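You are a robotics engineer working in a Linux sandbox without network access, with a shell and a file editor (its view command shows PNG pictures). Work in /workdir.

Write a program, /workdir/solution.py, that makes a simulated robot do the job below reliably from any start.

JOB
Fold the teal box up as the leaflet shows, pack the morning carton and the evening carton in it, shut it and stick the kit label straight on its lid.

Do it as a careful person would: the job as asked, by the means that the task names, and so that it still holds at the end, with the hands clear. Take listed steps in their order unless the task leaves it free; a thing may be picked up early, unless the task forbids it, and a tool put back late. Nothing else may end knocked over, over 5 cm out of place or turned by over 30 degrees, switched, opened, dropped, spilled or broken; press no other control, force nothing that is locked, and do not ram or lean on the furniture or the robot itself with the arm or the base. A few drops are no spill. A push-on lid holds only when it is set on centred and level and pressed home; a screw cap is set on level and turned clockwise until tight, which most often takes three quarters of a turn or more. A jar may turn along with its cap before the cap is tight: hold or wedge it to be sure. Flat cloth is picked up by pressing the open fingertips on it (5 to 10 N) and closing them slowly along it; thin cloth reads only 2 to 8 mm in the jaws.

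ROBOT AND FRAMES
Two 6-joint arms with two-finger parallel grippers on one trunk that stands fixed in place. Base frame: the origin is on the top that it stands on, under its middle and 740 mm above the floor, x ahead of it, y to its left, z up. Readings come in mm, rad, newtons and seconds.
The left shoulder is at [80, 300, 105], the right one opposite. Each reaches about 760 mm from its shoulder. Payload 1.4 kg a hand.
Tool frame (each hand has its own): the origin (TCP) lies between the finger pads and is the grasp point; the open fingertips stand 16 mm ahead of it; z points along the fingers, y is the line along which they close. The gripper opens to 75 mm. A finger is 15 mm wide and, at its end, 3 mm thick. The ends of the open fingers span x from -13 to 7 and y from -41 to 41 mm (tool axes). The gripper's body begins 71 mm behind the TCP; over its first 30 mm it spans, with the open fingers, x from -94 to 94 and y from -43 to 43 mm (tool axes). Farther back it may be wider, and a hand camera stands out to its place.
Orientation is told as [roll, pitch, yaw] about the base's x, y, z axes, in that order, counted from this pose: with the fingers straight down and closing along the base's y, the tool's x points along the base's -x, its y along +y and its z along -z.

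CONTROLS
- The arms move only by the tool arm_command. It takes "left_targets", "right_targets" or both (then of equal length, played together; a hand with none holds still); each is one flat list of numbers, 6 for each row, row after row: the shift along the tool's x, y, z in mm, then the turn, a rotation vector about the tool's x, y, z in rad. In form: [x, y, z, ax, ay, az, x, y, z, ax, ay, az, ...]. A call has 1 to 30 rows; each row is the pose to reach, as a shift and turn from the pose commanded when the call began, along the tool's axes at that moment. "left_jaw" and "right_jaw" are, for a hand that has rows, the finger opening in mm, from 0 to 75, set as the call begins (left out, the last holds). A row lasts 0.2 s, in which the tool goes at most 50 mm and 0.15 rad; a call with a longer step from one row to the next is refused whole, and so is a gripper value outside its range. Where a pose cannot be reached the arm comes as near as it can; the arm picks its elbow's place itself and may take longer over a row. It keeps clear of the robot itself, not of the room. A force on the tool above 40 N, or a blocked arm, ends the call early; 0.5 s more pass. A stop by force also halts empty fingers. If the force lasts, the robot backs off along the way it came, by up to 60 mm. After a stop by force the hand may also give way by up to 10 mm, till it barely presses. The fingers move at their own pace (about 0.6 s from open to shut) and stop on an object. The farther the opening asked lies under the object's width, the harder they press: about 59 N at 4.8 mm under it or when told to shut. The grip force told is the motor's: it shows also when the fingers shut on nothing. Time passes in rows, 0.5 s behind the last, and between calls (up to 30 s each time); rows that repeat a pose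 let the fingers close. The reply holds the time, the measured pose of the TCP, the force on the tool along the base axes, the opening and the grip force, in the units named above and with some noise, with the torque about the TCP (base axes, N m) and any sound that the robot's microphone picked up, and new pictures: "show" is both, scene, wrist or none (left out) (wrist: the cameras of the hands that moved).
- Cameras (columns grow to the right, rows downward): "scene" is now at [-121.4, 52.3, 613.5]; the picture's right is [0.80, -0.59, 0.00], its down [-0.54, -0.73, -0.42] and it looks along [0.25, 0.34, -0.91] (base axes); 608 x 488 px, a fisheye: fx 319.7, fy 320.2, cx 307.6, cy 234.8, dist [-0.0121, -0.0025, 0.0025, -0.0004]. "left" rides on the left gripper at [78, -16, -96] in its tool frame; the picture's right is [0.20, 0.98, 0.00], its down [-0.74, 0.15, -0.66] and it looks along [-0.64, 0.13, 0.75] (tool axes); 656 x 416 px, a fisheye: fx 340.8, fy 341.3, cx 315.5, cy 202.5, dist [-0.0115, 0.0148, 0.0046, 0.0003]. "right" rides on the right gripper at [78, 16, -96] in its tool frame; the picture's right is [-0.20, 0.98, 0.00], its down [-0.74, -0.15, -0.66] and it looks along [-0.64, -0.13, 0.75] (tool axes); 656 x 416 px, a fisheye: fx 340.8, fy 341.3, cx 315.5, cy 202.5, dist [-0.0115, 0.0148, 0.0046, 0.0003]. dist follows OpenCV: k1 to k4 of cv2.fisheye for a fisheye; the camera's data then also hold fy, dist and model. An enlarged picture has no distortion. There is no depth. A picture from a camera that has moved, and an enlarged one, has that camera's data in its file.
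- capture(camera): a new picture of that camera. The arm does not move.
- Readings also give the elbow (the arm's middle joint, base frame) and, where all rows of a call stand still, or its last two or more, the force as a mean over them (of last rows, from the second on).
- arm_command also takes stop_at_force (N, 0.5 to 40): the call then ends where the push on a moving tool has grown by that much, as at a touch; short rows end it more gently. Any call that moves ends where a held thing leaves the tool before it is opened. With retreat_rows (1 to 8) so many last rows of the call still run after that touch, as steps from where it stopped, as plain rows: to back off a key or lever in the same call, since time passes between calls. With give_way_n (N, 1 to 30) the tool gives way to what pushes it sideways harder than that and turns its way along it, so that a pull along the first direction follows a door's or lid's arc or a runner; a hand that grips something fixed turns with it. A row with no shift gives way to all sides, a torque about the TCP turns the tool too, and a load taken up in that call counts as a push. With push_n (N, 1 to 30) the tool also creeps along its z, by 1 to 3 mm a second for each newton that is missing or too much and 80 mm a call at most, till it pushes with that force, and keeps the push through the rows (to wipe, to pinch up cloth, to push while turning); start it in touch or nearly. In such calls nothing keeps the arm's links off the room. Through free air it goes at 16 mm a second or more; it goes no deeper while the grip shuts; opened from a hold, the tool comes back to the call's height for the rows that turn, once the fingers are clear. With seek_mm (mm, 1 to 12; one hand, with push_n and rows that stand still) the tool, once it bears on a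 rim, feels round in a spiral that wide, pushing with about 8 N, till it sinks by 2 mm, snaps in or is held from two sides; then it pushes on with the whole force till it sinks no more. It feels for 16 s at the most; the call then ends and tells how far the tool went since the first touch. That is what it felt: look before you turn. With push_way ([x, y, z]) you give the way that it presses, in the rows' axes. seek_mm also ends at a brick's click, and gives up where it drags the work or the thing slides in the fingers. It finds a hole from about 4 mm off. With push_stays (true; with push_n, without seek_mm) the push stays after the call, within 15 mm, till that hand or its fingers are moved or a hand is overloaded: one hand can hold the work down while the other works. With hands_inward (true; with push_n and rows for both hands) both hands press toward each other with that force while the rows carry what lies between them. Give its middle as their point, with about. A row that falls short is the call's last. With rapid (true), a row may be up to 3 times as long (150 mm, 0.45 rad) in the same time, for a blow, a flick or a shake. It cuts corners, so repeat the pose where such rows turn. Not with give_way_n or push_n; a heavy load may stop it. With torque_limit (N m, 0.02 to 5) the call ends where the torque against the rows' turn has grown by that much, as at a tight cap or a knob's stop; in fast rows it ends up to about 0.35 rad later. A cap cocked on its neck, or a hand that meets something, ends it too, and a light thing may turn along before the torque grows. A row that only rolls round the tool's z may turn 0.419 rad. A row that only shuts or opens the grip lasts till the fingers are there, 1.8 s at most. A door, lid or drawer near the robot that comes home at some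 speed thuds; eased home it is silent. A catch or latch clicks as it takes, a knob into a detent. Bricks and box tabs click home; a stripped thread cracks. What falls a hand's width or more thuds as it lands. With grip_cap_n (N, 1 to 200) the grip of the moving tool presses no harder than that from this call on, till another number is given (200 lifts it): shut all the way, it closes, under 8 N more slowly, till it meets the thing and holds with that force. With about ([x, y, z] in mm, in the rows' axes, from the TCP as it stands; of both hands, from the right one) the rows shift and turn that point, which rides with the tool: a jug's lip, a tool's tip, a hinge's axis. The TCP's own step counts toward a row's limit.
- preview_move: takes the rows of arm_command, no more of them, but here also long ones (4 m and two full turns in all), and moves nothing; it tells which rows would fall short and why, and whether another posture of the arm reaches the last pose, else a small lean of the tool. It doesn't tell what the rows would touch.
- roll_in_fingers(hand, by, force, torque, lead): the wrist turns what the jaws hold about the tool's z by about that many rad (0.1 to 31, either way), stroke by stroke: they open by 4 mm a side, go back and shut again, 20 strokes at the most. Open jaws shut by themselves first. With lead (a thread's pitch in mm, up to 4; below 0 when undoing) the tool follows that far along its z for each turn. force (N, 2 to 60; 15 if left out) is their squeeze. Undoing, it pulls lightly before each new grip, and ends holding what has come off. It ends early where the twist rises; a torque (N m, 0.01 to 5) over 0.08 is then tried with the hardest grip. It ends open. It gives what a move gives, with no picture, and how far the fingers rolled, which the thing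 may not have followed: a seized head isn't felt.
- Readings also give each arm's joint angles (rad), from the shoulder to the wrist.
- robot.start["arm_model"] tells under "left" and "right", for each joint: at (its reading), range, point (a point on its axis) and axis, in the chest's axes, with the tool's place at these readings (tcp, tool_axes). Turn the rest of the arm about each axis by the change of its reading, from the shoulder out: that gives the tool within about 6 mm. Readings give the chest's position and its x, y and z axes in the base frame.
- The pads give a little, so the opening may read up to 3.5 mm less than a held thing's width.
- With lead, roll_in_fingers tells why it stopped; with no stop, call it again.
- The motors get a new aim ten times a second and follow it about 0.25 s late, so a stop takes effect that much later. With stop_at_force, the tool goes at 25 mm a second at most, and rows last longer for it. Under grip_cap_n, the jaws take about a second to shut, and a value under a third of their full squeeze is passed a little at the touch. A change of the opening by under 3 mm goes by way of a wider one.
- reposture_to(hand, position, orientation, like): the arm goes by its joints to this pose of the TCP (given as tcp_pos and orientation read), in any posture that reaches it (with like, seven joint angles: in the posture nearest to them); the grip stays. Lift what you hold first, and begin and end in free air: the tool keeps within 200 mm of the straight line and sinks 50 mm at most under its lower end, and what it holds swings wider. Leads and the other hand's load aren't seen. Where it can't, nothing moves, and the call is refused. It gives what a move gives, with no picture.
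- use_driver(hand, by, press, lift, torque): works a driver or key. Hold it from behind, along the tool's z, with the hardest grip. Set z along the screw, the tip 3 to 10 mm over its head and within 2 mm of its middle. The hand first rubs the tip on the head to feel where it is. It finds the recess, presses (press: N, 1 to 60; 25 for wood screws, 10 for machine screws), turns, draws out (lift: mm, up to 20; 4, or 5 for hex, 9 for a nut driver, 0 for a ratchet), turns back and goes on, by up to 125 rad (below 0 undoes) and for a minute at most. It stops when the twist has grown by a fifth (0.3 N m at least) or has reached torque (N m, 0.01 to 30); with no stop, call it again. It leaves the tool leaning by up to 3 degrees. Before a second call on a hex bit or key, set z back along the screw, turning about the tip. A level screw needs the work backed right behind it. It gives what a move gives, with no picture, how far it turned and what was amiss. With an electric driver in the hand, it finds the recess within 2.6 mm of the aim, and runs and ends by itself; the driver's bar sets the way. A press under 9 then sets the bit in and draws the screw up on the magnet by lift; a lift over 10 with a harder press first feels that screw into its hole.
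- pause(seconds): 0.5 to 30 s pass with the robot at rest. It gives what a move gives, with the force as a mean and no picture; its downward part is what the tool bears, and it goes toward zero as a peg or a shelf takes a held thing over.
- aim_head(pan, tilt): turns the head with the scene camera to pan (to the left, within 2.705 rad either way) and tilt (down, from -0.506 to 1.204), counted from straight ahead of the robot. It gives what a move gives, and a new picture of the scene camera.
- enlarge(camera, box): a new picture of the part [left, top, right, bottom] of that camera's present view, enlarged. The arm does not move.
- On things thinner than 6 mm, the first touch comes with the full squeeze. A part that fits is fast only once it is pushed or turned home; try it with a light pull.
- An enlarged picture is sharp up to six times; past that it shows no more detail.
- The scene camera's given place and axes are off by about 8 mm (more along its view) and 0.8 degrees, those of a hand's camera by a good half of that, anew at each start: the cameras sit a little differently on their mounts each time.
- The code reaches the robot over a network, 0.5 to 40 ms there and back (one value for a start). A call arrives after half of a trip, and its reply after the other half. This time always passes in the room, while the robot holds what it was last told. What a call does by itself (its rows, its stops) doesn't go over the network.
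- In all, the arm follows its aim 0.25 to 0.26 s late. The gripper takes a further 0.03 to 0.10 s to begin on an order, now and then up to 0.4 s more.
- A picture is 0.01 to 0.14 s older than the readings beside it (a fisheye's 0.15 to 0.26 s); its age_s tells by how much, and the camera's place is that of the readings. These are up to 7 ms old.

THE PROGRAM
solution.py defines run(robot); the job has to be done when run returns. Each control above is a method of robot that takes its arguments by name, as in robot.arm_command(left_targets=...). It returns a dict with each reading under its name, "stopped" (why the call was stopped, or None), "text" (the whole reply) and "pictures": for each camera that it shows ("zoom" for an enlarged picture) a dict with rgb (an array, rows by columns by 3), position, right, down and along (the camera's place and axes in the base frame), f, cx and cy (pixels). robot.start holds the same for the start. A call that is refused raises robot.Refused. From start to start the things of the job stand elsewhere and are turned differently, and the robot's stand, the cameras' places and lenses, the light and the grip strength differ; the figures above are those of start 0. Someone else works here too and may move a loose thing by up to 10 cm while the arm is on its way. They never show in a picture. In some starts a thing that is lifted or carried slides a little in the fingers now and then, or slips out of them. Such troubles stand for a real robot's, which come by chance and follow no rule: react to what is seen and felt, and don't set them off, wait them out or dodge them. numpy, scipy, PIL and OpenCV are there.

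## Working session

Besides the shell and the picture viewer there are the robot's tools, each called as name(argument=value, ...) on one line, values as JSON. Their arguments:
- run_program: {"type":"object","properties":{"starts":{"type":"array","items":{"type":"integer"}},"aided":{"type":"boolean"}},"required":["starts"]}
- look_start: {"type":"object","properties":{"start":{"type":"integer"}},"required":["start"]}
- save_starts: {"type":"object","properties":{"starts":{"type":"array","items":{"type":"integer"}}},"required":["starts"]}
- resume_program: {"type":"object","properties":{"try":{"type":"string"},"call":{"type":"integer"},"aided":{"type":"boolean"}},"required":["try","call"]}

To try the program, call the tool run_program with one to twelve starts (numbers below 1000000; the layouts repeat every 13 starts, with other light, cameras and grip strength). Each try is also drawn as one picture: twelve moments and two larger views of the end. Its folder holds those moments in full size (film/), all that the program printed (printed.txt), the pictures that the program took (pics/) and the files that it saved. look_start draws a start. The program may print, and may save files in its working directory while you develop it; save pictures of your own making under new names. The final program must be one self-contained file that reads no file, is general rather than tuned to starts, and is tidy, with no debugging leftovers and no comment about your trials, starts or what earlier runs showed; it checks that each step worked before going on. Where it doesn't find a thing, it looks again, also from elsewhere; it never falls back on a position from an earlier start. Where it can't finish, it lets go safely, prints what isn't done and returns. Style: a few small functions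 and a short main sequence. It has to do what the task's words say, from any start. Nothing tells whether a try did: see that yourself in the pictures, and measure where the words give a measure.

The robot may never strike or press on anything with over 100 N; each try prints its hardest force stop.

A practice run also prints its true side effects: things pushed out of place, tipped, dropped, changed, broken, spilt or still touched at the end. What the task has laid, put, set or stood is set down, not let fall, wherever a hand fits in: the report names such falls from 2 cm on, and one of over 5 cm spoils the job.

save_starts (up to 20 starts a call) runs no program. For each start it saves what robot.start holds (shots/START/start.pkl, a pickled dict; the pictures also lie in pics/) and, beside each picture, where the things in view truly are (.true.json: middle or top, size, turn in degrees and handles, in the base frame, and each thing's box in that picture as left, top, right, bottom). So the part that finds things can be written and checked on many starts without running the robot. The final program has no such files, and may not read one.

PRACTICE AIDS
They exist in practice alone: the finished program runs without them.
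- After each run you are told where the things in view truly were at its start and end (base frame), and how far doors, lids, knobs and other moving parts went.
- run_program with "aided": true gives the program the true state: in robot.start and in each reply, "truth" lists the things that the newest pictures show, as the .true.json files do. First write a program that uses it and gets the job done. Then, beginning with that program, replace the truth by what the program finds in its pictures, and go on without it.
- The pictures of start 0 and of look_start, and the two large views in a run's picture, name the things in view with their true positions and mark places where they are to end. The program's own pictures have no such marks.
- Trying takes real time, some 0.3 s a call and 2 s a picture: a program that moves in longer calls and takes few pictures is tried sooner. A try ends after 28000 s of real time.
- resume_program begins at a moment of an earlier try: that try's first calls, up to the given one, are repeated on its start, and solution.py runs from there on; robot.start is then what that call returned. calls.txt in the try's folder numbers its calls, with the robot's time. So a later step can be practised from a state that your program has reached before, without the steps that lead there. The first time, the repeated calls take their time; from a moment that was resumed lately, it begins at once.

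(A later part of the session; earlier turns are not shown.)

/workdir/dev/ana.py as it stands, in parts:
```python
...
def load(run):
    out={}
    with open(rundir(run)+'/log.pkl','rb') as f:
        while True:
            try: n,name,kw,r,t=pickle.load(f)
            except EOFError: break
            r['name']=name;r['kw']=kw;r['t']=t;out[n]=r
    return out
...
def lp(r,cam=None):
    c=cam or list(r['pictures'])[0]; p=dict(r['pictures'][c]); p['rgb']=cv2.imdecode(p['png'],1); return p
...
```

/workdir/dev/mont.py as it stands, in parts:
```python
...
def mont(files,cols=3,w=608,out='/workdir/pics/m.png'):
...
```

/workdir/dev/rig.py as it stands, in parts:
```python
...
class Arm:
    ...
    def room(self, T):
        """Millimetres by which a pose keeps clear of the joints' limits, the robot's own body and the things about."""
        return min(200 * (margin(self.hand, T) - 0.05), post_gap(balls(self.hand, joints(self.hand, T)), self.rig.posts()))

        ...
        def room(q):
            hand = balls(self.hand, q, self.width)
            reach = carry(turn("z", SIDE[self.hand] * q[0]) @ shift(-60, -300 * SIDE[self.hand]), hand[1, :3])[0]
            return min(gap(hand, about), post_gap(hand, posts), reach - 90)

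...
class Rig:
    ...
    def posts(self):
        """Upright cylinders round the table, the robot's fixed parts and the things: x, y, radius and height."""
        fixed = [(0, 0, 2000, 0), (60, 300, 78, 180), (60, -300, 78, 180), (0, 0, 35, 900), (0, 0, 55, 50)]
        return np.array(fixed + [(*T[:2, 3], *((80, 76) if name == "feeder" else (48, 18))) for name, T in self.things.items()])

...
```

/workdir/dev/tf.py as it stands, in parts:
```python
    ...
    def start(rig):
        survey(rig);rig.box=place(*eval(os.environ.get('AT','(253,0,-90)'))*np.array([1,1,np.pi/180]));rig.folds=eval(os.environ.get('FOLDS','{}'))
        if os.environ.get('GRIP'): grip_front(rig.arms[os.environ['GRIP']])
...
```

View /workdir/pics/m.png

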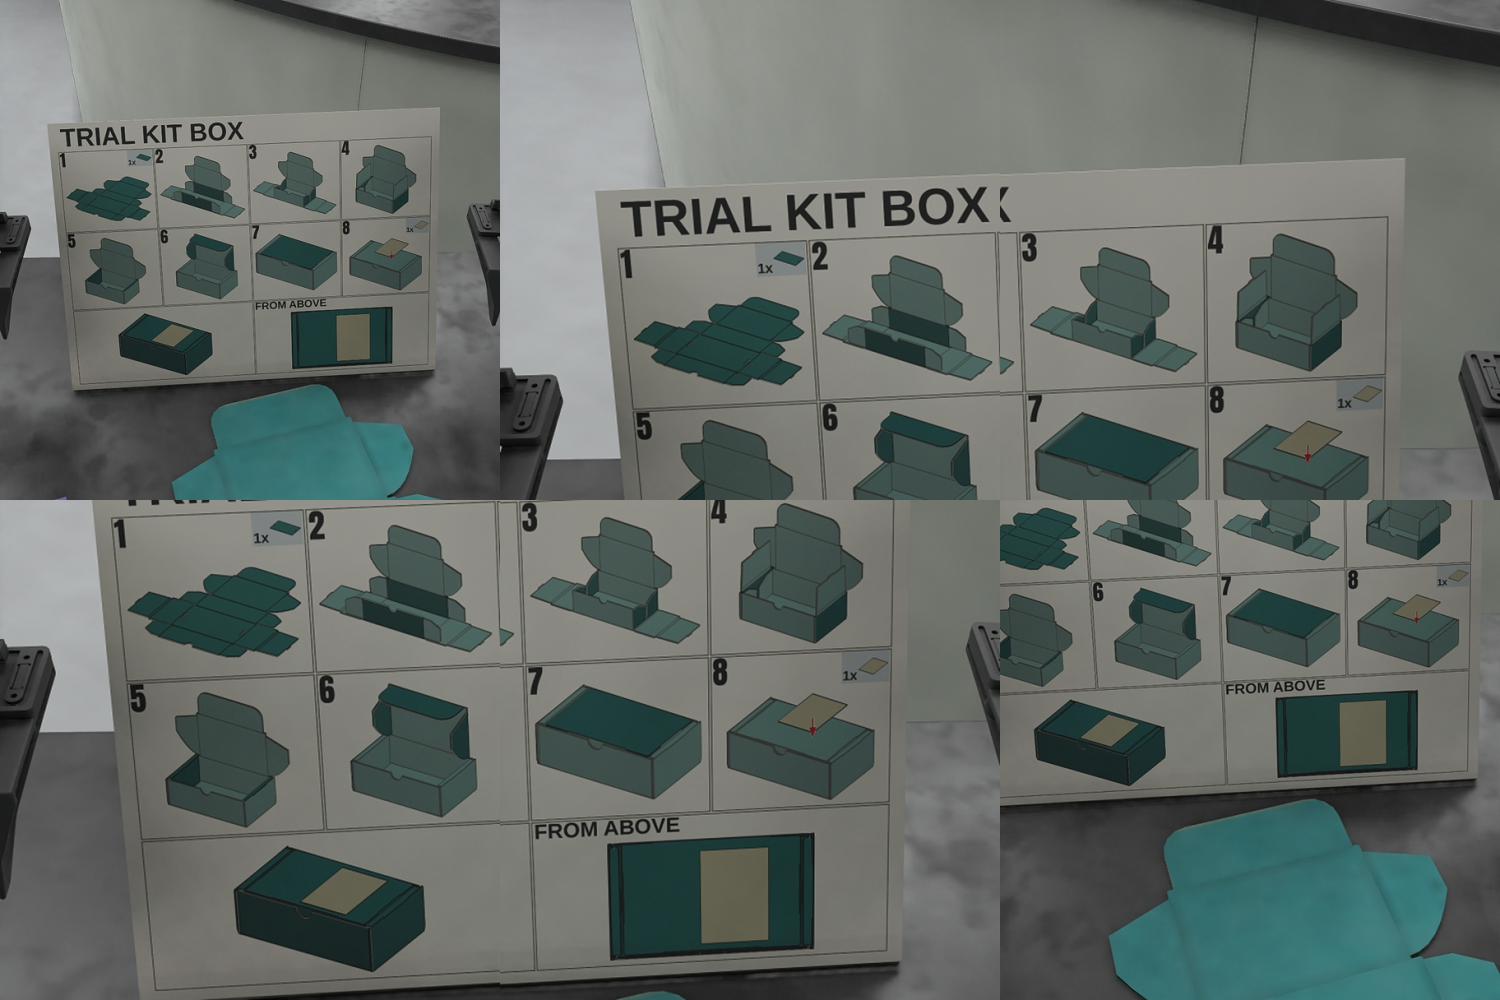

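```bash
cd /workdir; grep -h "^===" runs/01[57]_start*/out.txt runs/022*/out.txt runs/027*/out.txt runs/028*/out.txt runs/03[34]*/out.txt runs/04[56]*/out.txt runs/05[012]*/out.txt | tr '\n' ';'; echo; for s in 0 4 8; do cat runs/017_start$s/out.txt | cut -c1-170 | tail -22; done
```

```text
=== call 0 t=0.0 next: cal;=== call 70 t=82.4 next: lay;=== call 0 t=0.0 next: cal;=== call 73 t=84.4 next: lay;=== call 0 t=0.0 next: cal;=== call 73 t=82.7 next: lay;=== call 98 t=152.9 next: back;=== call 0 t=0.0 next: cal;=== call 73 t=84.9 next: lay;=== call 0 t=0.0 next: cal;=== call 74 t=89.7 next: lay;=== call 118 t=211.6 next: back;=== call 0 t=0.0 next: cal;=== call 75 t=88.9 next: lay;=== call 111 t=193.1 next: back;=== call 0 t=0.0 next: cal;=== call 74 t=90.1 next: lay;=== call 80 t=104.4 next: back;=== call 0 t=0.0 next: cal;=== call 73 t=93.0 next: lay;=== call 111 t=193.1 next: back;=== call 122 t=225.2 next: front1;=== call 135 t=247.6 next: back2;=== call 145 t=278.5 next: front;=== call 154 t=298.2 next: ears;=== call 135 t=247.6 next: back2;=== call 148 t=283.3 next: ears;=== call 179 t=360.4 next: side1;=== call 207 t=400.4 next: end;=== call 148 t=283.3 next: ears;=== call 179 t=368.2 next: side1;=== call 211 t=418.9 next: end;=== call 179 t=368.2 next: side1;=== call 202 t=428.4 next: raise;=== call 220 t=473.9 next: paddle;=== call 232 t=497.0 next: roll;=== call 244 t=521.7 next: end;=== call 220 t=473.9 next: paddle;=== call 240 t=526.2 next: roll;=== call 252 t=553.7 next: end;=== call 240 t=526.2 next: roll;=== call 263 t=593.2 next: clamp;=== call 263 t=593.2 next: clamp;=== call 271 t=607.1 next: second;=== call 282 t=626.7 next: roll2;=== call 307 t=686.0 next: pack;=== call 305 t=681.8 next: pack;=== call 318 t=716.0 next: fail;=== call 318 t=716.0 next: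 fail;=== call 333 t=747.0 next: packs;=== call 336 t=759.5 next: fail;=== call 336 t=759.5 next: fail;=== call 363 t=835.3 next: wing1;=== call 381 t=876.3 next: wing2;=== call 393 t=910.5 next: tuck;=== call 406 t=950.1 next: shut;
[38] sights 11 tips 11  box[231,252,2]76/0 
[73] sights 22 tips 11  box[231,252,2]76/0 
[74] calibrated 1.00 B(229.9 247.3 75.9)  | box[231,252,2]76/0 
=== call 74 t=89.7 next: lay
[75] survey B(229.9 247.3 75.9)  | box[231,252,2]76/0 
[78] pushed 26 [261.8 186.4  33.4] l:(-122.6 -136.4 3.5) e(-0.9 2.2 0.0) F(-0.3 -0.6 -1.5) w0.3  box[269,191,2]35/0 rI-2 rT-2
[81] survey B(267.8 186.2 34.9)  | box[269,191,2]35/0 rI-2
[84] pushed 26 [251.9 119.3  -7.6] l:(-121.5 -136.2 2.2) e(0.3 2.4 -1.3) F(0.4 0.1 1.2) w0.3  box[254,134,2]6/0 
[87] survey B(252.6 129.3 5.9)  | box[254,134,2]6/0 
[90] pushed 26 [206.3  78.4 -36.6] l:(-122.4 -137.6 2.8) e(-0.6 1.1 -0.7) F(0.3 -0.1 0.9) w0.3  box[247,119,2]-1/0 rT-2
[93] survey B(245.6 114.3 -1.1)  | box[247,119,2]-1/0 rT-2
[95] pushed 21 [265.3 115.4 -34.4] l:(-81.0 240.6 3.0) e(3.6 0.2 2.7) F(-0.3 -0.1 -1.0) w0.3  box[272,108,2]-30/0 
[98] survey B(270.6 103.2 -30.1)  | box[272,108,2]-30/0 
[100] pushed 21 [206.5 194.7 -60.1] r:(-19.0 -80.0 7.7) e(5.5 2.1 4.7) F(-0.7 0.3 -2.1) w0.0  box[226,152,2]-47/0 
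[103] survey B(224.7 147.3 -47.1)  | box[226,152,2]-47/0 
[105] pushed 19 [238.1 135.6 -77.1] l:(-67.4 243.6 4.3) e(1.5 0.5 0.9) F(-0.2 -0.4 1.1) w0.3  box[255,129,2]-73/0 
[108] survey B(253.6 124.3 -73.1)  | box[255,129,2]-73/0 
[110] pushed 10 [227.  152.5 -87.8] r:(153.9 -11.4 1.3) e(1.1 3.3 -0.5) F(-0.2 -0.8 1.0) w0.0  box[230,151,2]-86/0 
[113] survey B(227.7 146.3 -86.1)  | box[229,151,2]-86/0 
[115] pushed 4 [234.9 165.7 -89.7] l:(-120.1 -77.2 4.8) e(-5.3 0.7 2.2) F(0.4 0.1 -0.4) w0.3  box[231,163,2]-89/0 
[118] survey B(229.7 158.3 -89.1)  | box[231,163,2]-89/0 
=== call 118 t=211.6 next: back
=== call 0 t=0.0 next: cal
[5] survey B(133.0 -89.0 -75.0)  | box[133,-89,2]-75/0 
[38] sights 10 tips 11  box[133,-89,2]-75/0 
[73] sights 21 tips 11  box[133,-89,2]-75/0 
[74] calibrated 0.83 B(132.2 -88.1 -76.1)  | box[133,-89,2]-75/0 
=== call 74 t=90.1 next: lay
[75] survey B(132.2 -88.1 -76.1)  | box[133,-89,2]-75/0 
[77] pushed 10 [ 117.5 -106.1  -90. ] l:(6.1 229.6 6.8) e(4.4 1.8 3.3) F(-0.5 -0.1 -0.8) w0.0  box[130,-102,2]-88/0 
[80] survey B(128.9 -101.0 -89.1)  | box[130,-102,2]-88/0 
=== call 80 t=104.4 next: back
[127] survey B(249.9 -140.6 164.6)  | box[250,-146,2]164/0 lO-2
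[129] pushed 20 [ 271.4  -95.8 -164.7] r:(-197.7 -101.6 4.1) e(-1.1 0.9 1.1) F(0.5 0.1 0.3) w0.0  box[250,-146,2]164/0 lO-2
[132] survey B(249.9 -140.6 164.6)  | box[250,-146,2]164/0 lO-2
[134] pushed 20 [ 271.4  -95.8 -164.7] r:(-196.5 -100.6 4.2) e(0.1 1.9 1.3) F(0.2 -0.1 0.3) w0.0  box[250,-146,2]164/0 lO-2
[137] survey B(249.9 -140.6 164.6)  | box[250,-146,2]164/0 lO-2
[139] pushed 20 [ 271.4  -95.8 -164.7] r:(-197.2 -102.0 2.8) e(-0.6 0.6 -0.1) F(0.6 0.1 1.2) w0.0  box[250,-146,2]164/0 lO-2
[142] survey B(249.9 -140.6 164.6)  | box[250,-146,2]164/0 lO-2
[144] pushed 20 [ 271.4  -95.8 -164.7] r:(-197.5 -101.2 3.1) e(-0.9 1.4 0.2) F(0.7 0.1 1.2) w0.0  box[250,-146,2]164/0 lO-2
[147] survey B(249.9 -140.6 164.6)  | box[250,-146,2]164/0 lO-2
[149] pushed 20 [ 271.4  -95.8 -164.7] r:(-198.4 -102.8 3.8) e(-1.9 -0.2 0.9) F(0.3 -0.2 0.7) w0.0  box[250,-146,2]164/0 lO-2
[152] survey B(249.9 -140.6 164.6)  | box[250,-146,2]164/0 lO-2
[154] pushed 20 [ 271.4  -95.8 -164.7] r:(-196.8 -100.3 3.9) e(-0.2 2.2 0.9) F(0.7 -0.1 1.7) w0.0  box[250,-146,2]164/0 lO-2
[157] survey B(249.9 -140.6 164.6)  | box[250,-146,2]164/0 lO-2
[159] pushed 20 [ 271.4  -95.8 -164.7] r:(-196.6 -100.7 4.7) e(-0.1 1.9 1.7) F(0.4 0.0 0.3) w0.0  box[250,-146,2]164/0 lO-2
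[162] survey B(249.9 -140.6 164.6)  | box[250,-146,2]164/0 lO-2
[164] pushed 20 [ 271.4  -95.8 -164.7] r:(-197.5 -101.9 4.8) e(-1.0 0.7 1.9) F(0.3 0.0 -0.0) w0.0  box[250,-146,2]164/0 lO-2
[167] survey B(249.9 -140.6 164.6)  | box[250,-146,2]164/0 lO-2
[169] pushed 20 [ 271.4  -95.8 -164.7] r:(-197.0 -101.4 3.9) e(-0.5 1.1 1.0) F(0.4 -0.0 0.9) w0.0  box[250,-146,2]164/0 lO-2
[172] survey B(249.9 -140.6 164.6)  | box[250,-146,2]164/0 lO-2
[174] pushed 20 [ 271.4  -95.8 -164.7] r:(-198.8 -102.0 4.9) e(-2.3 0.6 2.0) F(0.3 -0.2 0.2) w0.0  box[250,-146,2]164/0 lO-2
FAILED Trouble('the flat box could not be brought between the arms') ['lay_out:90']
[176] then l:(173.1 -457.1 201.1) e(-3.7 -2.6 -0.3) F(0.2 0.5 -0.3) w75.2 r:(16.5 294.5 210.3) e(-1.7 0.9 1.5) F(-0.1 0.1 -0.4) w0.0  box[250,-146,2]164/0 lO-2
```

```bash
cd /workdir/dev; python3 - <<'E'
from ana import *
ims=[]
for n in range(12):
    s=pickle.load(open(f'/workdir/shots/{n}/start.pkl','rb'));im=s['pictures']['scene']['rgb'].copy();cv2.putText(im,f"{n} {s['head pan, tilt']}",(5,20),0,.6,(255,255,0),2);ims.append(cv2.resize(im,(480,385),interpolation=cv2.INTER_AREA))
mont(ims,4,480)
L=load(58);ks=sorted(L);print([(L[k]['name'][:4],round(L[k]['t']-L[j]['t'],1),round(L[k].get('clock',0)-L[j].get('clock',0),1)) for j,k in zip(ks,ks[1:])][:30])
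E
```

```text
[('repo', 1.1, 0.8), ('arm_', 3.0, 2.9), ('repo', 0.7, 0.7), ('arm_', 3.4, 4.2), ('arm_', 4.6, 2.7), ('paus', 2.5, 1.5), ('arm_', 2.9, 1.3), ('paus', 5.6, 5.5), ('arm_', 3.3, 2.7), ('paus', 12.5, 8.5), ('arm_', 2.6, 1.8), ('paus', 5.2, 5.5), ('arm_', 3.6, 3.5), ('aim_', 2.9, 1.0), ('enla', 1.7, -1091.0), ('arm_', 6.8, 1094.8), ('arm_', 5.3, 3.7), ('arm_', 2.7, 1.3), ('arm_', 3.5, 1.4), ('arm_', 11.2, 4.1), ('aim_', 3.5, 1.0), ('arm_', 12.2, 4.0), ('enla', 2.5, -1110.3), ('arm_', 4.7, 1111.4), ('enla', 2.1, -1111.4), ('arm_', 8.6, 1114.0), ('enla', 2.1, -1114.0), ('arm_', 10.2, 1117.0), ('arm_', 7.5, 2.2), ('enla', 2.1, -1119.2)]
```

View /workdir/pics/m.png

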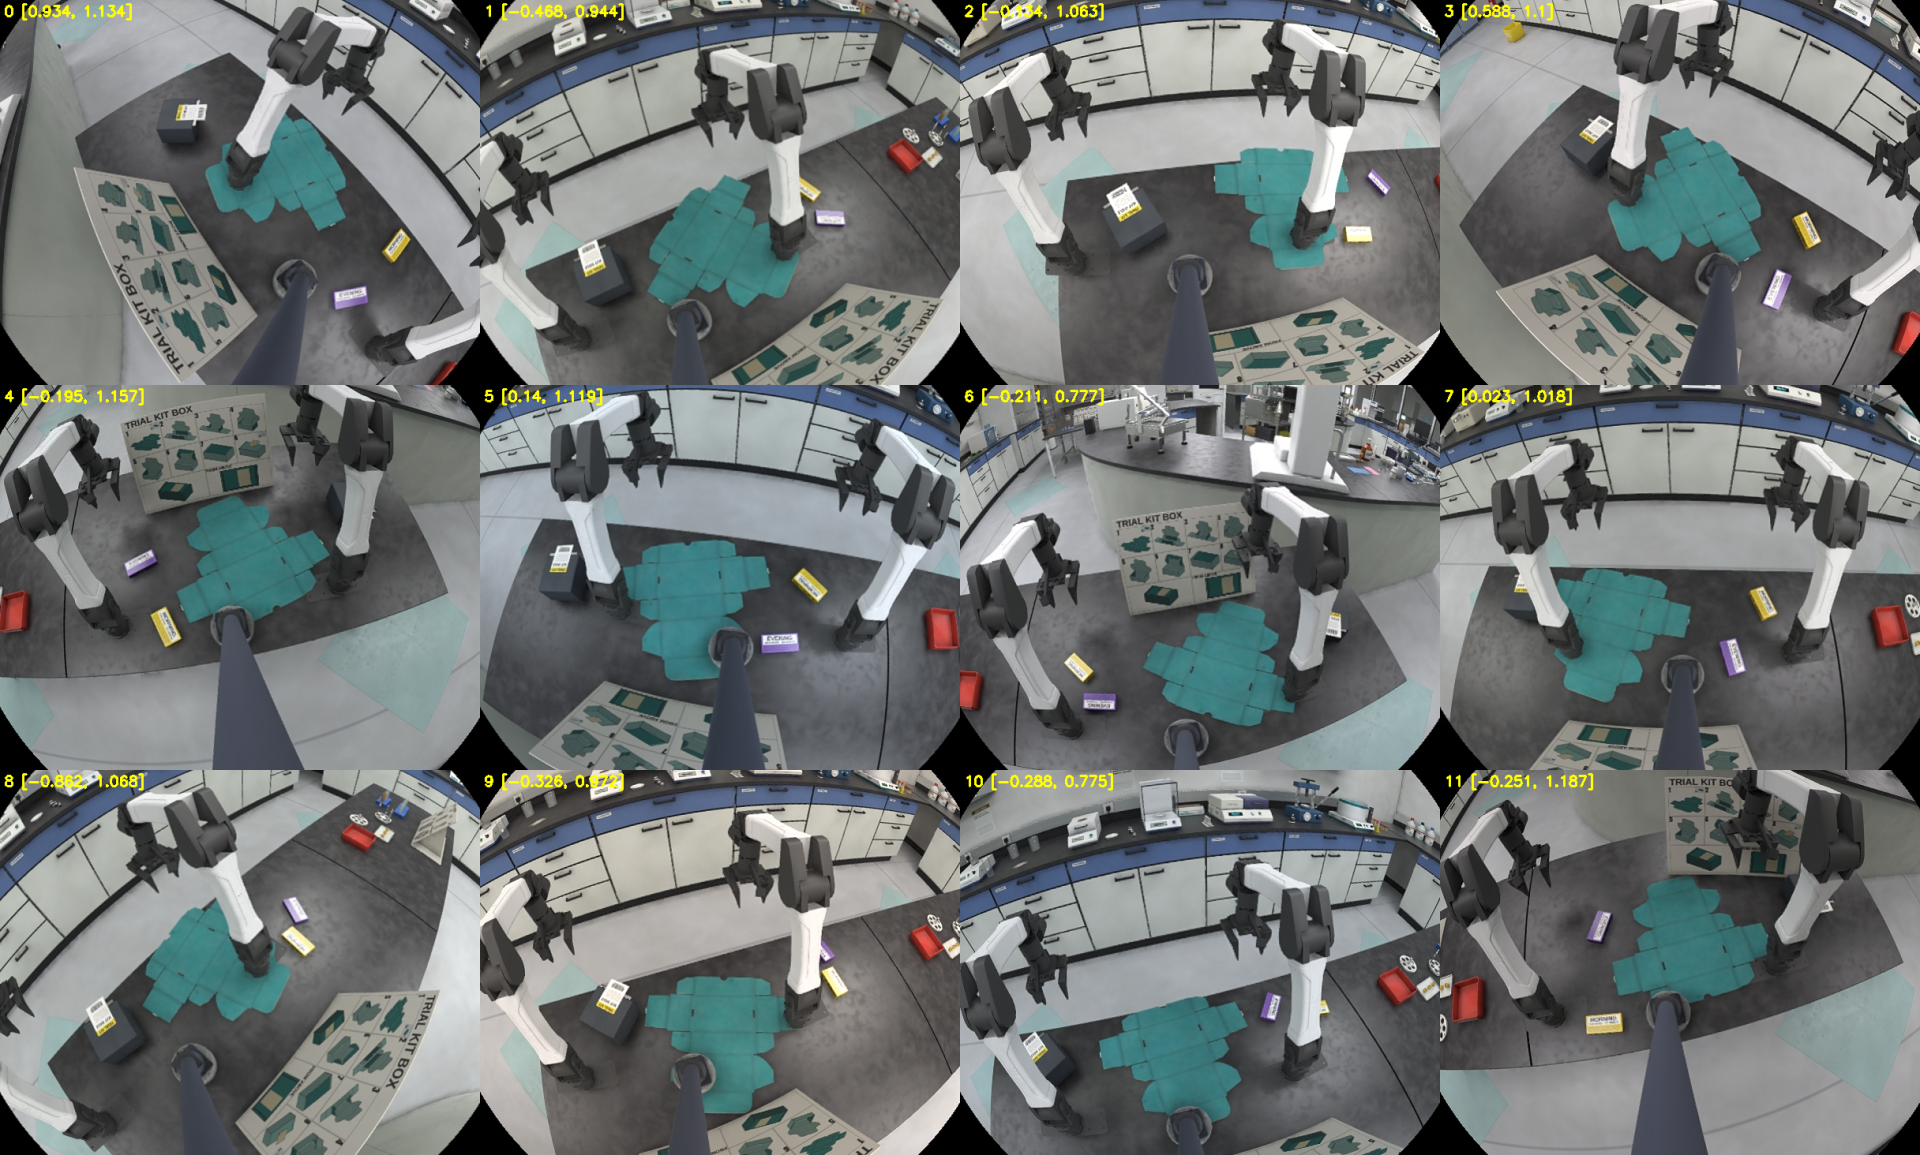

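```bash
cd /workdir; cp -r dev dev_v1; cd dev; mkdir -p old2; mv e[1-9].py t[0-9]*.py old2/; rm -f saves/*.pkl; for f in ../runs/*/*.save; do mv $f $f.old; done
cat > kin.py <<'E'
import itertools
from functools import cached_property

import cv2
import numpy as np
from scipy.ndimage import map_coordinates
from scipy.optimize import least_squares
from scipy.spatial.transform import Rotation

# ---- Poses: 4 x 4 matrices in millimetres, singly or stacked ----

X, Y, Z = np.eye(3)
SAME = np.eye(4)


def turn(axis, angle):
    i, j = {"x": (1, 2), "y": (2, 0), "z": (0, 1)}[axis]
    T = np.zeros((*np.shape(angle), 4, 4)) + SAME
    T[..., i, i] = T[..., j, j] = np.cos(angle)
    T[..., j, i], T[..., i, j] = np.sin(angle), -np.sin(angle)
    return T


def shift(x=0.0, y=0.0, z=0.0):
    T = np.zeros((*np.broadcast(x, y, z).shape, 4, 4)) + SAME
    T[..., 0, 3], T[..., 1, 3], T[..., 2, 3] = x, y, z
    return T


def place(x, y, yaw):
    return shift(x, y) @ turn("z", yaw)


def place_of(T):
    return np.stack([T[..., 0, 3], T[..., 1, 3], np.arctan2(T[..., 1, 0], T[..., 0, 0])], -1)


def hinged(point, axis, degrees):
    return shift(*point) @ turn(axis, np.radians(degrees)) @ shift(*np.negative(point))


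def frame(R, p):
    T = np.eye(4)
    T[:3, :3], T[:3, 3] = R, p
    return T


def inverse(T):
    return np.linalg.inv(T)


def carry(T, points):
    return np.einsum("...ij,...j->...i", T[..., :3, :3], points) + T[..., :3, 3]


def length(v):
    return np.sqrt(np.einsum("...i,...i", v, v))


def unit(v):
    return v / length(v)[..., None]


def ray(flat, up, degrees):
    """The direction that has turned by so much from flat toward up."""
    return np.cos(np.radians(degrees)) * flat + np.sin(np.radians(degrees)) * up


def aim(p, z, x):
    """The pose at p with its z along z and its x as near to x as may be."""
    y = unit(np.cross(z, x))
    return frame(np.c_[np.cross(y, unit(z)), y, unit(z)], p)


def to_row(T):
    return np.concatenate([T[..., :3, 3], Rotation.from_matrix(T[..., :3, :3]).as_rotvec()], -1)


def from_row(row):
    return frame(Rotation.from_rotvec(row[3:6]).as_matrix(), row[:3])


def between(A, B, step, swing=0.085, least=1):
    """Poses on the straight way from A, which is left out, to B."""
    row = to_row(inverse(A) @ B)
    n = int(np.ceil(max(length(row[:3]) / step, length(row[3:]) / swing, least, 1)))
    return [A @ from_row(row * (i + 1) / n) for i in range(n)]


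def grid(*ranges):
    """All combinations of the values, one flat array for each range."""
    return [axis.ravel() for axis in np.meshgrid(*ranges)]


def best(options):
    return max(options, key=lambda option: option[0])


# ---- The arms' build ----

SIDE = {"left": 1.0, "right": -1.0}
DOWN = np.diag([-1.0, 1.0, -1.0])
UPPER_ARM, FOREARM, FOREARM_BEND = 264.0, np.hypot(245.0, 60.0), np.arctan2(60.0, 245.0)
WRIST, HAND, CRANK = 74.0, 166.3, 44.0
LOW = np.array([-2.0, -1.536, 0.6, -1.536, 0.035, -2.059])
HIGH = np.array([1.85, 2.059, 3.054, 1.536, 3.107, 2.059])
STIFFNESS = np.array([80.0, 80.0, 80.0, 10.0, 10.0, 10.0])
FRICTION = np.array([0.003, 0.0105, 0.010, 0.005, 0.007, 0.006])
TIP, CORNER = (0.5, 0.0, 16.0), (5.8, 0.0, 16.0)
# Balls that cover fingers, wrist, camera, gripper and arm: link, middle and radius.
BALLS = np.array([(4, -18, 0, -28, 26), (3, 0, 0, 0, 44), (2, 74, 0, 62, 44), (2, 15, 0, 20, 50), (4, 87, -18, -108, 21),
                  (4, -44, 0, -115, 36), *((4, x, y, -74, 29) for x in (-77, -11) for y in (-25, 25)),
                  *((1, x, 0, 60, 40) for x in (60, 105, 150, 195)), (1, 0, 0, 0, 55), (0, 0, 0, 205, 42)], float)


def links(hand, q):
    """Frames of shoulder, elbow, wrist, hand root and tool at the joint angles q."""
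    s, q = SIDE[hand], np.moveaxis(q, -1, 0)
    shoulder = shift(60, 300 * s, 105) @ turn("z", -s * q[0]) @ shift(20) @ turn("y", q[1])
    elbow = shoulder @ shift(z=UPPER_ARM) @ turn("y", q[2] - np.pi / 2)
    wrist = elbow @ shift(245, 0, 60) @ turn("y", q[3])
    root = wrist @ shift(WRIST) @ turn("z", s * (q[4] - np.pi / 2))
    tool = root @ turn("x", -s * q[5]) @ (shift(HAND, 0, -CRANK) @ turn("y", np.pi / 2))
    return shoulder, elbow, wrist, root, tool


def forward(hand, q):
    return links(hand, q)[-1]


def joints(hand, T):
    """Joint angles that put the tool at T, whether or not they lie within their ranges."""
    s = SIDE[hand]
    x, y, z = np.moveaxis(carry(T, [-CRANK, 0, -HAND]) - [60, 300 * s, 105], -1, 0)
    R = turn("z", -np.arctan2(y, x)) @ T
    swing, pitch = np.arcsin(np.clip(R[..., 1, 2], -1, 1)), np.arctan2(R[..., 0, 2], R[..., 2, 2]) % (2 * np.pi) - np.pi / 2
    out, up = np.hypot(x, y) - 20 - WRIST * np.cos(pitch), z + WRIST * np.sin(pitch)
    bend = np.arccos(np.clip((out**2 + up**2 - UPPER_ARM**2 - FOREARM**2) / (2 * UPPER_ARM * FOREARM), -1, 1))
    lean = np.arctan2(out, up) - np.arctan2(FOREARM * np.sin(bend), UPPER_ARM + FOREARM * np.cos(bend))
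    elbow, R = bend + FOREARM_BEND, turn("z", -swing) @ turn("y", -pitch) @ R
    roll = np.arctan2(R[..., 1, 0], -R[..., 2, 0])
    return np.stack([-s * np.arctan2(y, x), lean, elbow, pitch - lean - elbow + np.pi / 2, np.pi / 2 + s * swing, -s * roll], -1)


def levers(hand, q):
    """How the fingertips move with each joint, in metres for a radian."""
    shoulder, elbow, wrist, root, tool = (F[..., :3, :] for F in links(hand, q))
    s, foot = SIDE[hand], shoulder[..., 3] * Z + [60, 300 * SIDE[hand], 0]
    axes = np.stack([-s * unit(foot * Z), shoulder[..., 1], elbow[..., 1], wrist[..., 1], s * root[..., 2], -s * root[..., 0]], -2)
    pivots = np.stack([foot] + [F[..., 3] for F in (shoulder, elbow, wrist, root, root)], -2)
    return 1e-3 * np.cross(axes, carry(tool, TIP)[..., None, :] - pivots)


def give(hand, q, push):
    """How far the soft joints give way when the fingertips exert a force."""
    return np.einsum("...ij,...j->...i", levers(hand, q), push) / STIFFNESS


def balls(hand, q, more=()):
    """Middles and radii of the balls that cover an arm."""
    table = np.vstack([BALLS, *more])
    middles = carry(np.stack(links(hand, q), -3)[..., table[:, 0].astype(int), :, :], table[:, 1:4] * [1, SIDE[hand], 1])
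    return as_balls(middles, table[:, 4:])


def as_balls(points, radius=0):
    return np.concatenate([points, 0 * points[..., :1] + radius], -1)


def gap(a, b):
    a, b = a[..., :, None, :], b[..., None, :, :]
    return (length(a[..., :3] - b[..., :3]) - a[..., 3] - b[..., 3]).min((-1, -2))


def post_gap(a, posts):
    """The least gap between balls and upright cylinders, which are given by x, y, radius and height."""
    a = a[..., None, :]
    return (np.maximum(length(a[..., :2] - posts[:, :2]) - posts[:, 2], a[..., 2] - posts[:, 3]) - a[..., 3]).min((-1, -2))


def leeway(q):
    """The joints' least distance from their limits, reckoned as millimetres of room."""
    return 200 * (np.minimum(q - LOW, HIGH - q).min(-1) - 0.05)


def rpy_pose(p, rpy):
    return frame(Rotation.from_euler("xyz", rpy).as_matrix() @ DOWN, p)


def pose_rpy(T):
    return Rotation.from_matrix(T[:3, :3] @ DOWN).as_euler("xyz")
E
python3 - <<'E'
import importlib.util,time,numpy as np
sp=importlib.util.spec_from_file_location('k0','/workdir/dev_v1/kin.py');k0=importlib.util.module_from_spec(sp);sp.loader.exec_module(k0)
import kin
r=np.random.default_rng(0)
for h in kin.SIDE:
    Q=np.array([0,.4,2,1,1.5,0])+r.uniform(-.5,.5,(50,6));T=kin.forward(h,Q)
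    print(np.abs(T-[k0.forward(h,q) for q in Q]).max(),np.abs(kin.joints(h,T)-Q).max(),np.abs(kin.levers(h,Q)[3]-1e-3*k0.jacobian(h,Q[3],k0.carry(T[3],kin.TIP))[:3].T).max())
t=time.time();[kin.forward('left',Q[0]) for _ in range(1000)];print(time.time()-t)
t=time.time();Q=np.tile(Q,(200,1));b=kin.balls('left',kin.joints('left',kin.forward('left',Q)));print(time.time()-t);kin.gap(b,b);print(time.time()-t)
E
cat ../runs/058*/calls.txt | tail -3; python3 - <<'E'
import sys;sys.path.insert(0,'/workdir/dev')
from ana import *
L=load(57);print(L[448]['text'][:1500]);print(L[448].keys());print({k:v for k,v in L[447]['pictures']['zoom'].items() if k!='png'})
E
```

```text
0.0 8.881784197001252e-16 0.0
0.0 8.881784197001252e-16 0.0
0.05762314796447754
0.06409883499145508
0.16844558715820312
497 1145.6 s arm_command
498 1146.6 s aim_head
499 1146.6 s enlarge
clock: 1045.6
left_tcp_pos: [226.6, -45.2, 87.1]
left_orientation: [0.091, -0.616, -1.745]
left_force: [1.8, -3.4, 0.7]
left_wrist_torque: [0.01, 0.02, -0.06]
left_gripper_width: 44.7
left_gripper_force: 0.2
left_joint angles: [1.052, 0.086, 0.0, 1.957, 0.548, 1.267, -0.578]
left_elbow: [79.9, 265.1, 369.1]
right_tcp_pos: [224.1, -143.4, 78.8]
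right_orientation: [0.829, -0.122, -0.26]
right_force: [-1.5, 0.2, -0.1]
right_wrist_torque: [0.1, -0.02, 0.01]
right_gripper_width: 0.0
right_gripper_force: 2.1
right_joint angles: [0.185, -0.534, 0.0, 2.637, 0.511, 0.89, 0.583]
right_elbow: [-52.2, -320.2, 332.4]
left joints allow a turn about the tool's z of: [1.396, -2.793]
chest position: [-0.2, 0.0, 104.8]
chest axes: [[1.0, 0.0, 0.0], [0.0, 1.0, 0.0], [0.0, 0.0, 1.0]]
head pan, tilt: [-0.143, 1.051]
stopped in row 11 (left hand): the held thing left the tool; the commanded pose is now the measured one
dict_keys(['stopped', 'text', 'clock', 'left_tcp_pos', 'left_orientation', 'left_force', 'left_wrist_torque', 'left_gripper_width', 'left_gripper_force', 'left_joint angles', 'left_elbow', 'right_tcp_pos', 'right_orientation', 'right_force', 'right_wrist_torque', 'right_gripper_width', 'right_gripper_force', 'right_joint angles', 'right_elbow', "left joints allow a turn about the tool's z of", 'chest position', 'chest axes', 'head pan, tilt', 'stopped in row 11 (left hand)', 'truth', 'pictures', 'name', 'kw', 't'])
{'position': array([-89.2, -10.1, 619.2]), 'right': array([-0.14, -0.99,  0.  ]), 'down': array([-0.86,  0.12, -0.5 ]), 'along': array([ 0.49, -0.07, -0.87]), 'f': 1017.8, 'cx': 309.5, 'cy': 313.8, 'age_s': 0.186}
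```

```bash
cd /workdir/dev; python3 - <<'E'
import sys;sys.path.insert(0,'/workdir/dev')
from ana import *
L=load(50)
for n in L:
    r=L[n]
    if 'left_force' in r: print(n,r['name'],{k:v for k,v in r['kw'].items() if 'targets' not in k and k not in('position','orientation')},[k for k in r['kw'] if 'targets' in k],r['left_gripper_width'],r['left_gripper_force'],r['right_gripper_width'],r['right_gripper_force'],r['stopped'])
E
cat ../runs/050*/out.txt ../runs/034*/out.txt ../runs/022*/out.txt | sed 's/ [lr][BF]E[0-9]*//g' | cut -c1-190
```

```text
0 start {} [] 0.0 29.8 29.9 0.0 None
306 arm_command {'right_jaw': 34.0} ['right_targets'] 0.0 29.5 33.7 0.1 None
307 arm_command {} ['right_targets'] 0.0 29.8 33.7 0.1 None
308 arm_command {'grip_cap_n': 45, 'right_jaw': 0.0} ['right_targets'] 0.0 29.5 8.4 44.5 None
309 arm_command {} ['right_targets'] 0.0 29.4 8.4 44.4 None
310 aim_head {'pan': -0.14919341095191788, 'tilt': 1.05} [] 0.0 29.0 8.4 44.9 None
311 arm_command {'left_jaw': 75.0} ['left_targets'] 74.9 0.1 8.4 45.3 None
312 arm_command {} ['left_targets'] 74.9 0.1 8.4 44.6 None
313 arm_command {'left_jaw': 46.0} ['left_targets'] 46.6 0.7 8.4 44.5 None
314 pause {'seconds': 9} [] 46.6 0.7 8.4 44.5 None
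315 arm_command {} ['left_targets'] 45.8 0.7 8.4 44.6 None
316 arm_command {'grip_cap_n': 200, 'left_jaw': 36.0} ['left_targets'] 35.7 0.6 8.4 45.1 None
317 arm_command {'grip_cap_n': 25, 'left_jaw': 8.9} ['left_targets'] 10.2 3.3 8.4 44.8 stopped in row 14 (left hand): the held thing left the tool; the commanded pose is now the measured one
318 arm_command {} ['right_targets'] 17.6 0.0 8.4 44.6 stopped in row 3 (left hand): the held thing left the tool; the commanded pose is now the measured one
=== call 305 t=681.8 next: pack
[309] clamped r:(86.1 12.9 24.8) e(1.1 0.9 -1.2) F(0.3 0.5 -8.2) w8.4  box[263,-58,2]-102/0 B85 F85 rI87 rO90 rT94
[310] located B(264.4 -61.1 -102.6) B85 F85 lI64 lO52 lT53 rI87 rO90 rT94 | box[263,-58,2]-102/0 B85 F85 rI87 rO90 rT94
[314] rolled l:(68.8 -8.0 45.6) e(1.6 0.0 -1.7) F(-1.2 -0.4 0.7) w46.6  box[262,-58,2]-102/0 F84 lI63 lO89 lT53 rI87 rO90 rT94
FAILED Slip('stopped in row 3 (left hand): the held thing left the tool; the commanded pose is now the measured one') ['again:5', 'seat_tab:72', 'move:128', 'play:221']
[318] then l:(84.2 -6.1 5.7) e(0.0 0.0 0.0) F(-0.0 0.0 0.0) w17.6 r:(86.1 11.3 23.6) e(0.0 0.0 0.0) F(0.0 0.0 0.0) w8.4  box[262,-59,2]-102/0 F84 lI99 lO90 lT80 rI87 rO90 rT94 <317:heard: cl
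=== call 318 t=716.0 next: fail
=== call 220 t=473.9 next: paddle
[223] let go  box[268,-3,2]-87/0 F57 rO46
[225] located B(270.0 -6.2 -87.6) B69 F57 rO46 | box[268,-3,2]-87/0 B69 F57 rO46
[230] held r:(62.1 -46.1 37.5) e(0.1 0.1 5.9) F(-0.6 -0.8 -6.4) w2.7  box[268,-2,6]-86/5 B69 F93 rO45
[231] gripped r:(62.1 -51.0 30.1) e(0.1 -0.0 -1.9) F(0.5 -0.5 -5.8) w2.3  box[268,-4,2]-86/0 B69 F90 rO45
[232] located B(270.0 -7.2 -86.6) B69 F90 rO45 | box[268,-4,2]-86/0 B69 F90 rO45
[234] landed l:(84.6 22.0 58.0) e(-1.4 -1.7 0.6) F(2.3 -0.8 -2.9) w0.1  box[268,-4,2]-86/0 B70 F90 rO45
[235] dragged l:(86.3 6.1 51.2) e(0.3 4.6 3.5) F(-0.9 -0.2 -5.8) w0.1  box[268,-4,2]-86/0 B85 F90 rO45
[236] pressed l:(86.3 7.3 51.5) e(0.3 7.4 5.1) F(-1.2 -1.0 -13.6) w0.1  box[268,-4,2]-86/0 B85 F90 rO45
[239] left l:(86.3 7.3 51.5) e(0.3 7.4 5.1) F(-1.2 -1.0 -13.6) w0.1  box[268,-4,2]-86/0 B85 F90 rO45
=== call 240 t=526.2 next: roll
[242] risen r:(88.1 -15.8 105.7) e(-0.1 2.2 0.2) F(-0.4 -0.6 0.4) w30.3  box[268,-4,2]-86/0 B85 F90 rI17 rT12
[243] 150 r:(52.5 -7.7 90.4) e(1.9 0.3 2.7) F(-1.9 0.7 -3.1) w30.6  box[268,-4,2]-86/0 rI24 rO90 rT22
[244] 189 r:(63.0 -10.5 49.6) e(21.0 -2.5 -7.8) F(-4.0 0.9 -4.1) w60.0  box[268,-4,2]-86/0 B85 rI14 rO58 rT12
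[245] 46 r:(105.2 -12.0 49.8) e(15.5 -4.0 2.2) F(-5.2 2.1 -4.9) w46.6  box[268,-4,2]-86/0 rI3 rO75 rT3
[246] held r:(79.7 -11.8 54.4) e(12.5 -3.8 2.0) F(-5.0 2.4 -5.2) w46.6 l:(58.1 13.6 44.2) e(0.4 8.6 5.5) F(0.9 -2.1 -12.3) w0.1  box[268,-4,2]-86/0 rO77 rT2
[247] 32 r:(91.6 -8.0 54.4) e(0.2 0.0 25.8) F(-3.1 5.8 -15.0) w46.6  box[268,-4,2]-86/0 F91 rI2 rO90
[248] 36 r:(91.9 -6.5 54.9) e(0.1 1.5 34.3) F(-3.5 8.0 -20.8) w36.1  box[268,-4,2]-86/0 F91 rO90 rT3
[249] 26 r:(91.3 -6.2 53.5) e(-0.9 1.8 38.9) F(-4.0 9.5 -24.0) w26.7  box[268,-4,2]-86/0 rO90 rT3
[250] 17 r:(91.5 -5.8 53.0) e(-0.7 2.2 40.4) F(-4.1 10.0 -25.1) w17.7  box[268,-3,2]-86/0 rO90 rT3
[251] shut r:(90.0 -5.9 52.8) e(3.8 2.1 40.7) F(-3.9 9.6 -24.3) w2.9  box[268,-3,2]-86/0 rO90 rT4
[252] opened r:(102.9 -6.2 46.1) e(16.7 1.8 34.1) F(-4.1 7.5 -20.9) w31.2  box[269,-3,2]-86/0 rI14 rO66 rT17
=== call 252 t=553.7 next: end
=== call 111 t=193.1 next: back
[113] hold l:(8.8 -10.6 5.2) e(-1.2 -0.6 2.2) F(-0.4 0.9 -11.4) w0.0  box[240,0,2]-90/0 
[116] swept r:(98.3 73.2 132.4) e(3.3 5.0 3.9) F(-1.5 -1.0 -1.8) w0.1 l:(8.7 -10.6 5.2) e(-1.3 -0.6 2.2) F(-0.3 0.9 -11.5) w0.0  box[240,0,2]-90/0 B78 lid10 rW6
[119] released r:(93.2 171.6 106.0) e(2.5 -0.1 -3.1) F(-0.5 -0.1 -0.7) w0.1  box[240,0,2]-90/0 B34
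[122] located B(242.0 -2.9 -90.6) B34 | box[240,0,2]-90/0 B34
=== call 122 t=225.2 next: front1
[124] tipped r:(35.2 133.8 25.2) e(0.0 -0.8 0.3) F(0.1 0.0 0.4) w0.1  box[247,0,26]-90/27 B33
[128] pinched r:(27.2 -53.4 83.8) e(1.8 2.1 -2.0) F(0.3 -0.8 0.1) w2.8  box[254,0,29]-90/31 B32 F17
[130] lowered r:(24.9 -38.3 39.8) e(-0.5 7.1 3.7) F(-1.0 -1.0 -1.0) w2.8  box[247,2,2]-90/0 B32 F97
[135] located B(250.0 -2.0 -90.6) B32 F48 | box[248,1,2]-90/0 B32 F48
=== call 135 t=247.6 next: back2
[137] hold l:(137.3 0.9 4.6) e(-0.7 0.9 1.6) F(-0.2 0.2 -12.1) w0.0  box[248,1,2]-90/0 B32 F48
[140] swept r:(34.5 -129.0 67.0) e(4.5 -1.5 -3.9) F(-0.7 0.1 -0.6) w0.0 l:(134.4 0.7 4.4) e(-3.6 0.7 1.4) F(0.3 0.2 -11.6) w0.0  box[232,-2,2]-96/0 B40 F48 lT2
[143] released r:(25.8 84.4 228.8) e(-0.4 -0.3 -1.4) F(0.2 0.1 0.6) w0.0  box[232,-2,2]-96/0 B40 F48 lT2 lid4 tuck21
[145] located B(234.0 -4.8 -96.6) B40 F48 lid4 tuck21 | box[232,-2,2]-96/0 B40 F48 lid4 tuck21
=== call 145 t=278.5 next: front
[147] hold l:(38.4 13.2 5.5) e(-1.6 1.2 2.5) F(0.3 -1.1 -10.1) w0.0  box[232,-2,2]-96/0 B40 F48 lid4 tuck21
[149] swept r:(36.2 -47.0 26.3) e(-5.8 -37.9 6.8) F(-0.0 7.2 -4.5) w0.0 l:(38.4 13.3 5.5) e(-1.6 1.3 2.5) F(0.3 -1.1 -10.1) w0.0  box[232,-2,2]-96/0 B40 F112
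[152] released r:(38.6 -62.4 86.0) e(0.9 0.1 1.1) F(-0.2 0.0 -0.3) w0.0  box[241,-5,2]-90/0 B39 F60 lid4
[154] located B(242.9 -7.9 -90.6) B39 F60 lid4 tuck21 | box[241,-5,2]-90/0 B39 F60 lid4
=== call 154 t=298.2 next: ears
```

```bash
cd /workdir/dev; python3 - <<'E'
import sys;sys.path.insert(0,'/workdir/dev')
from ana import *
ims=[]
for run in (22,27,28,33,34,46,52):
    L=load(run);z=[n for n in L if L[n]['name']=='enlarge'];print(run,z)
    for n in {22:z[:1]+z[2:3],28:z[:1],33:z[:1],46:z[:3],52:z[2:3]}.get(run,[]):
        im=cv2.resize(lp(L[n])['rgb'],(450,450),interpolation=cv2.INTER_AREA);cv2.putText(im,f'{run}/{n}',(3,14),0,.5,(255,255,0));ims.append(im)
mont(ims,4,450)
E
```

```text
22 [117, 126, 129, 131, 141, 150]
27 [183, 190, 202, 207]
28 [183, 190, 206, 211]
33 [226, 232]
34 [240]
46 [271, 275, 280, 307]
52 [351, 363, 373, 391, 399, 406]
```

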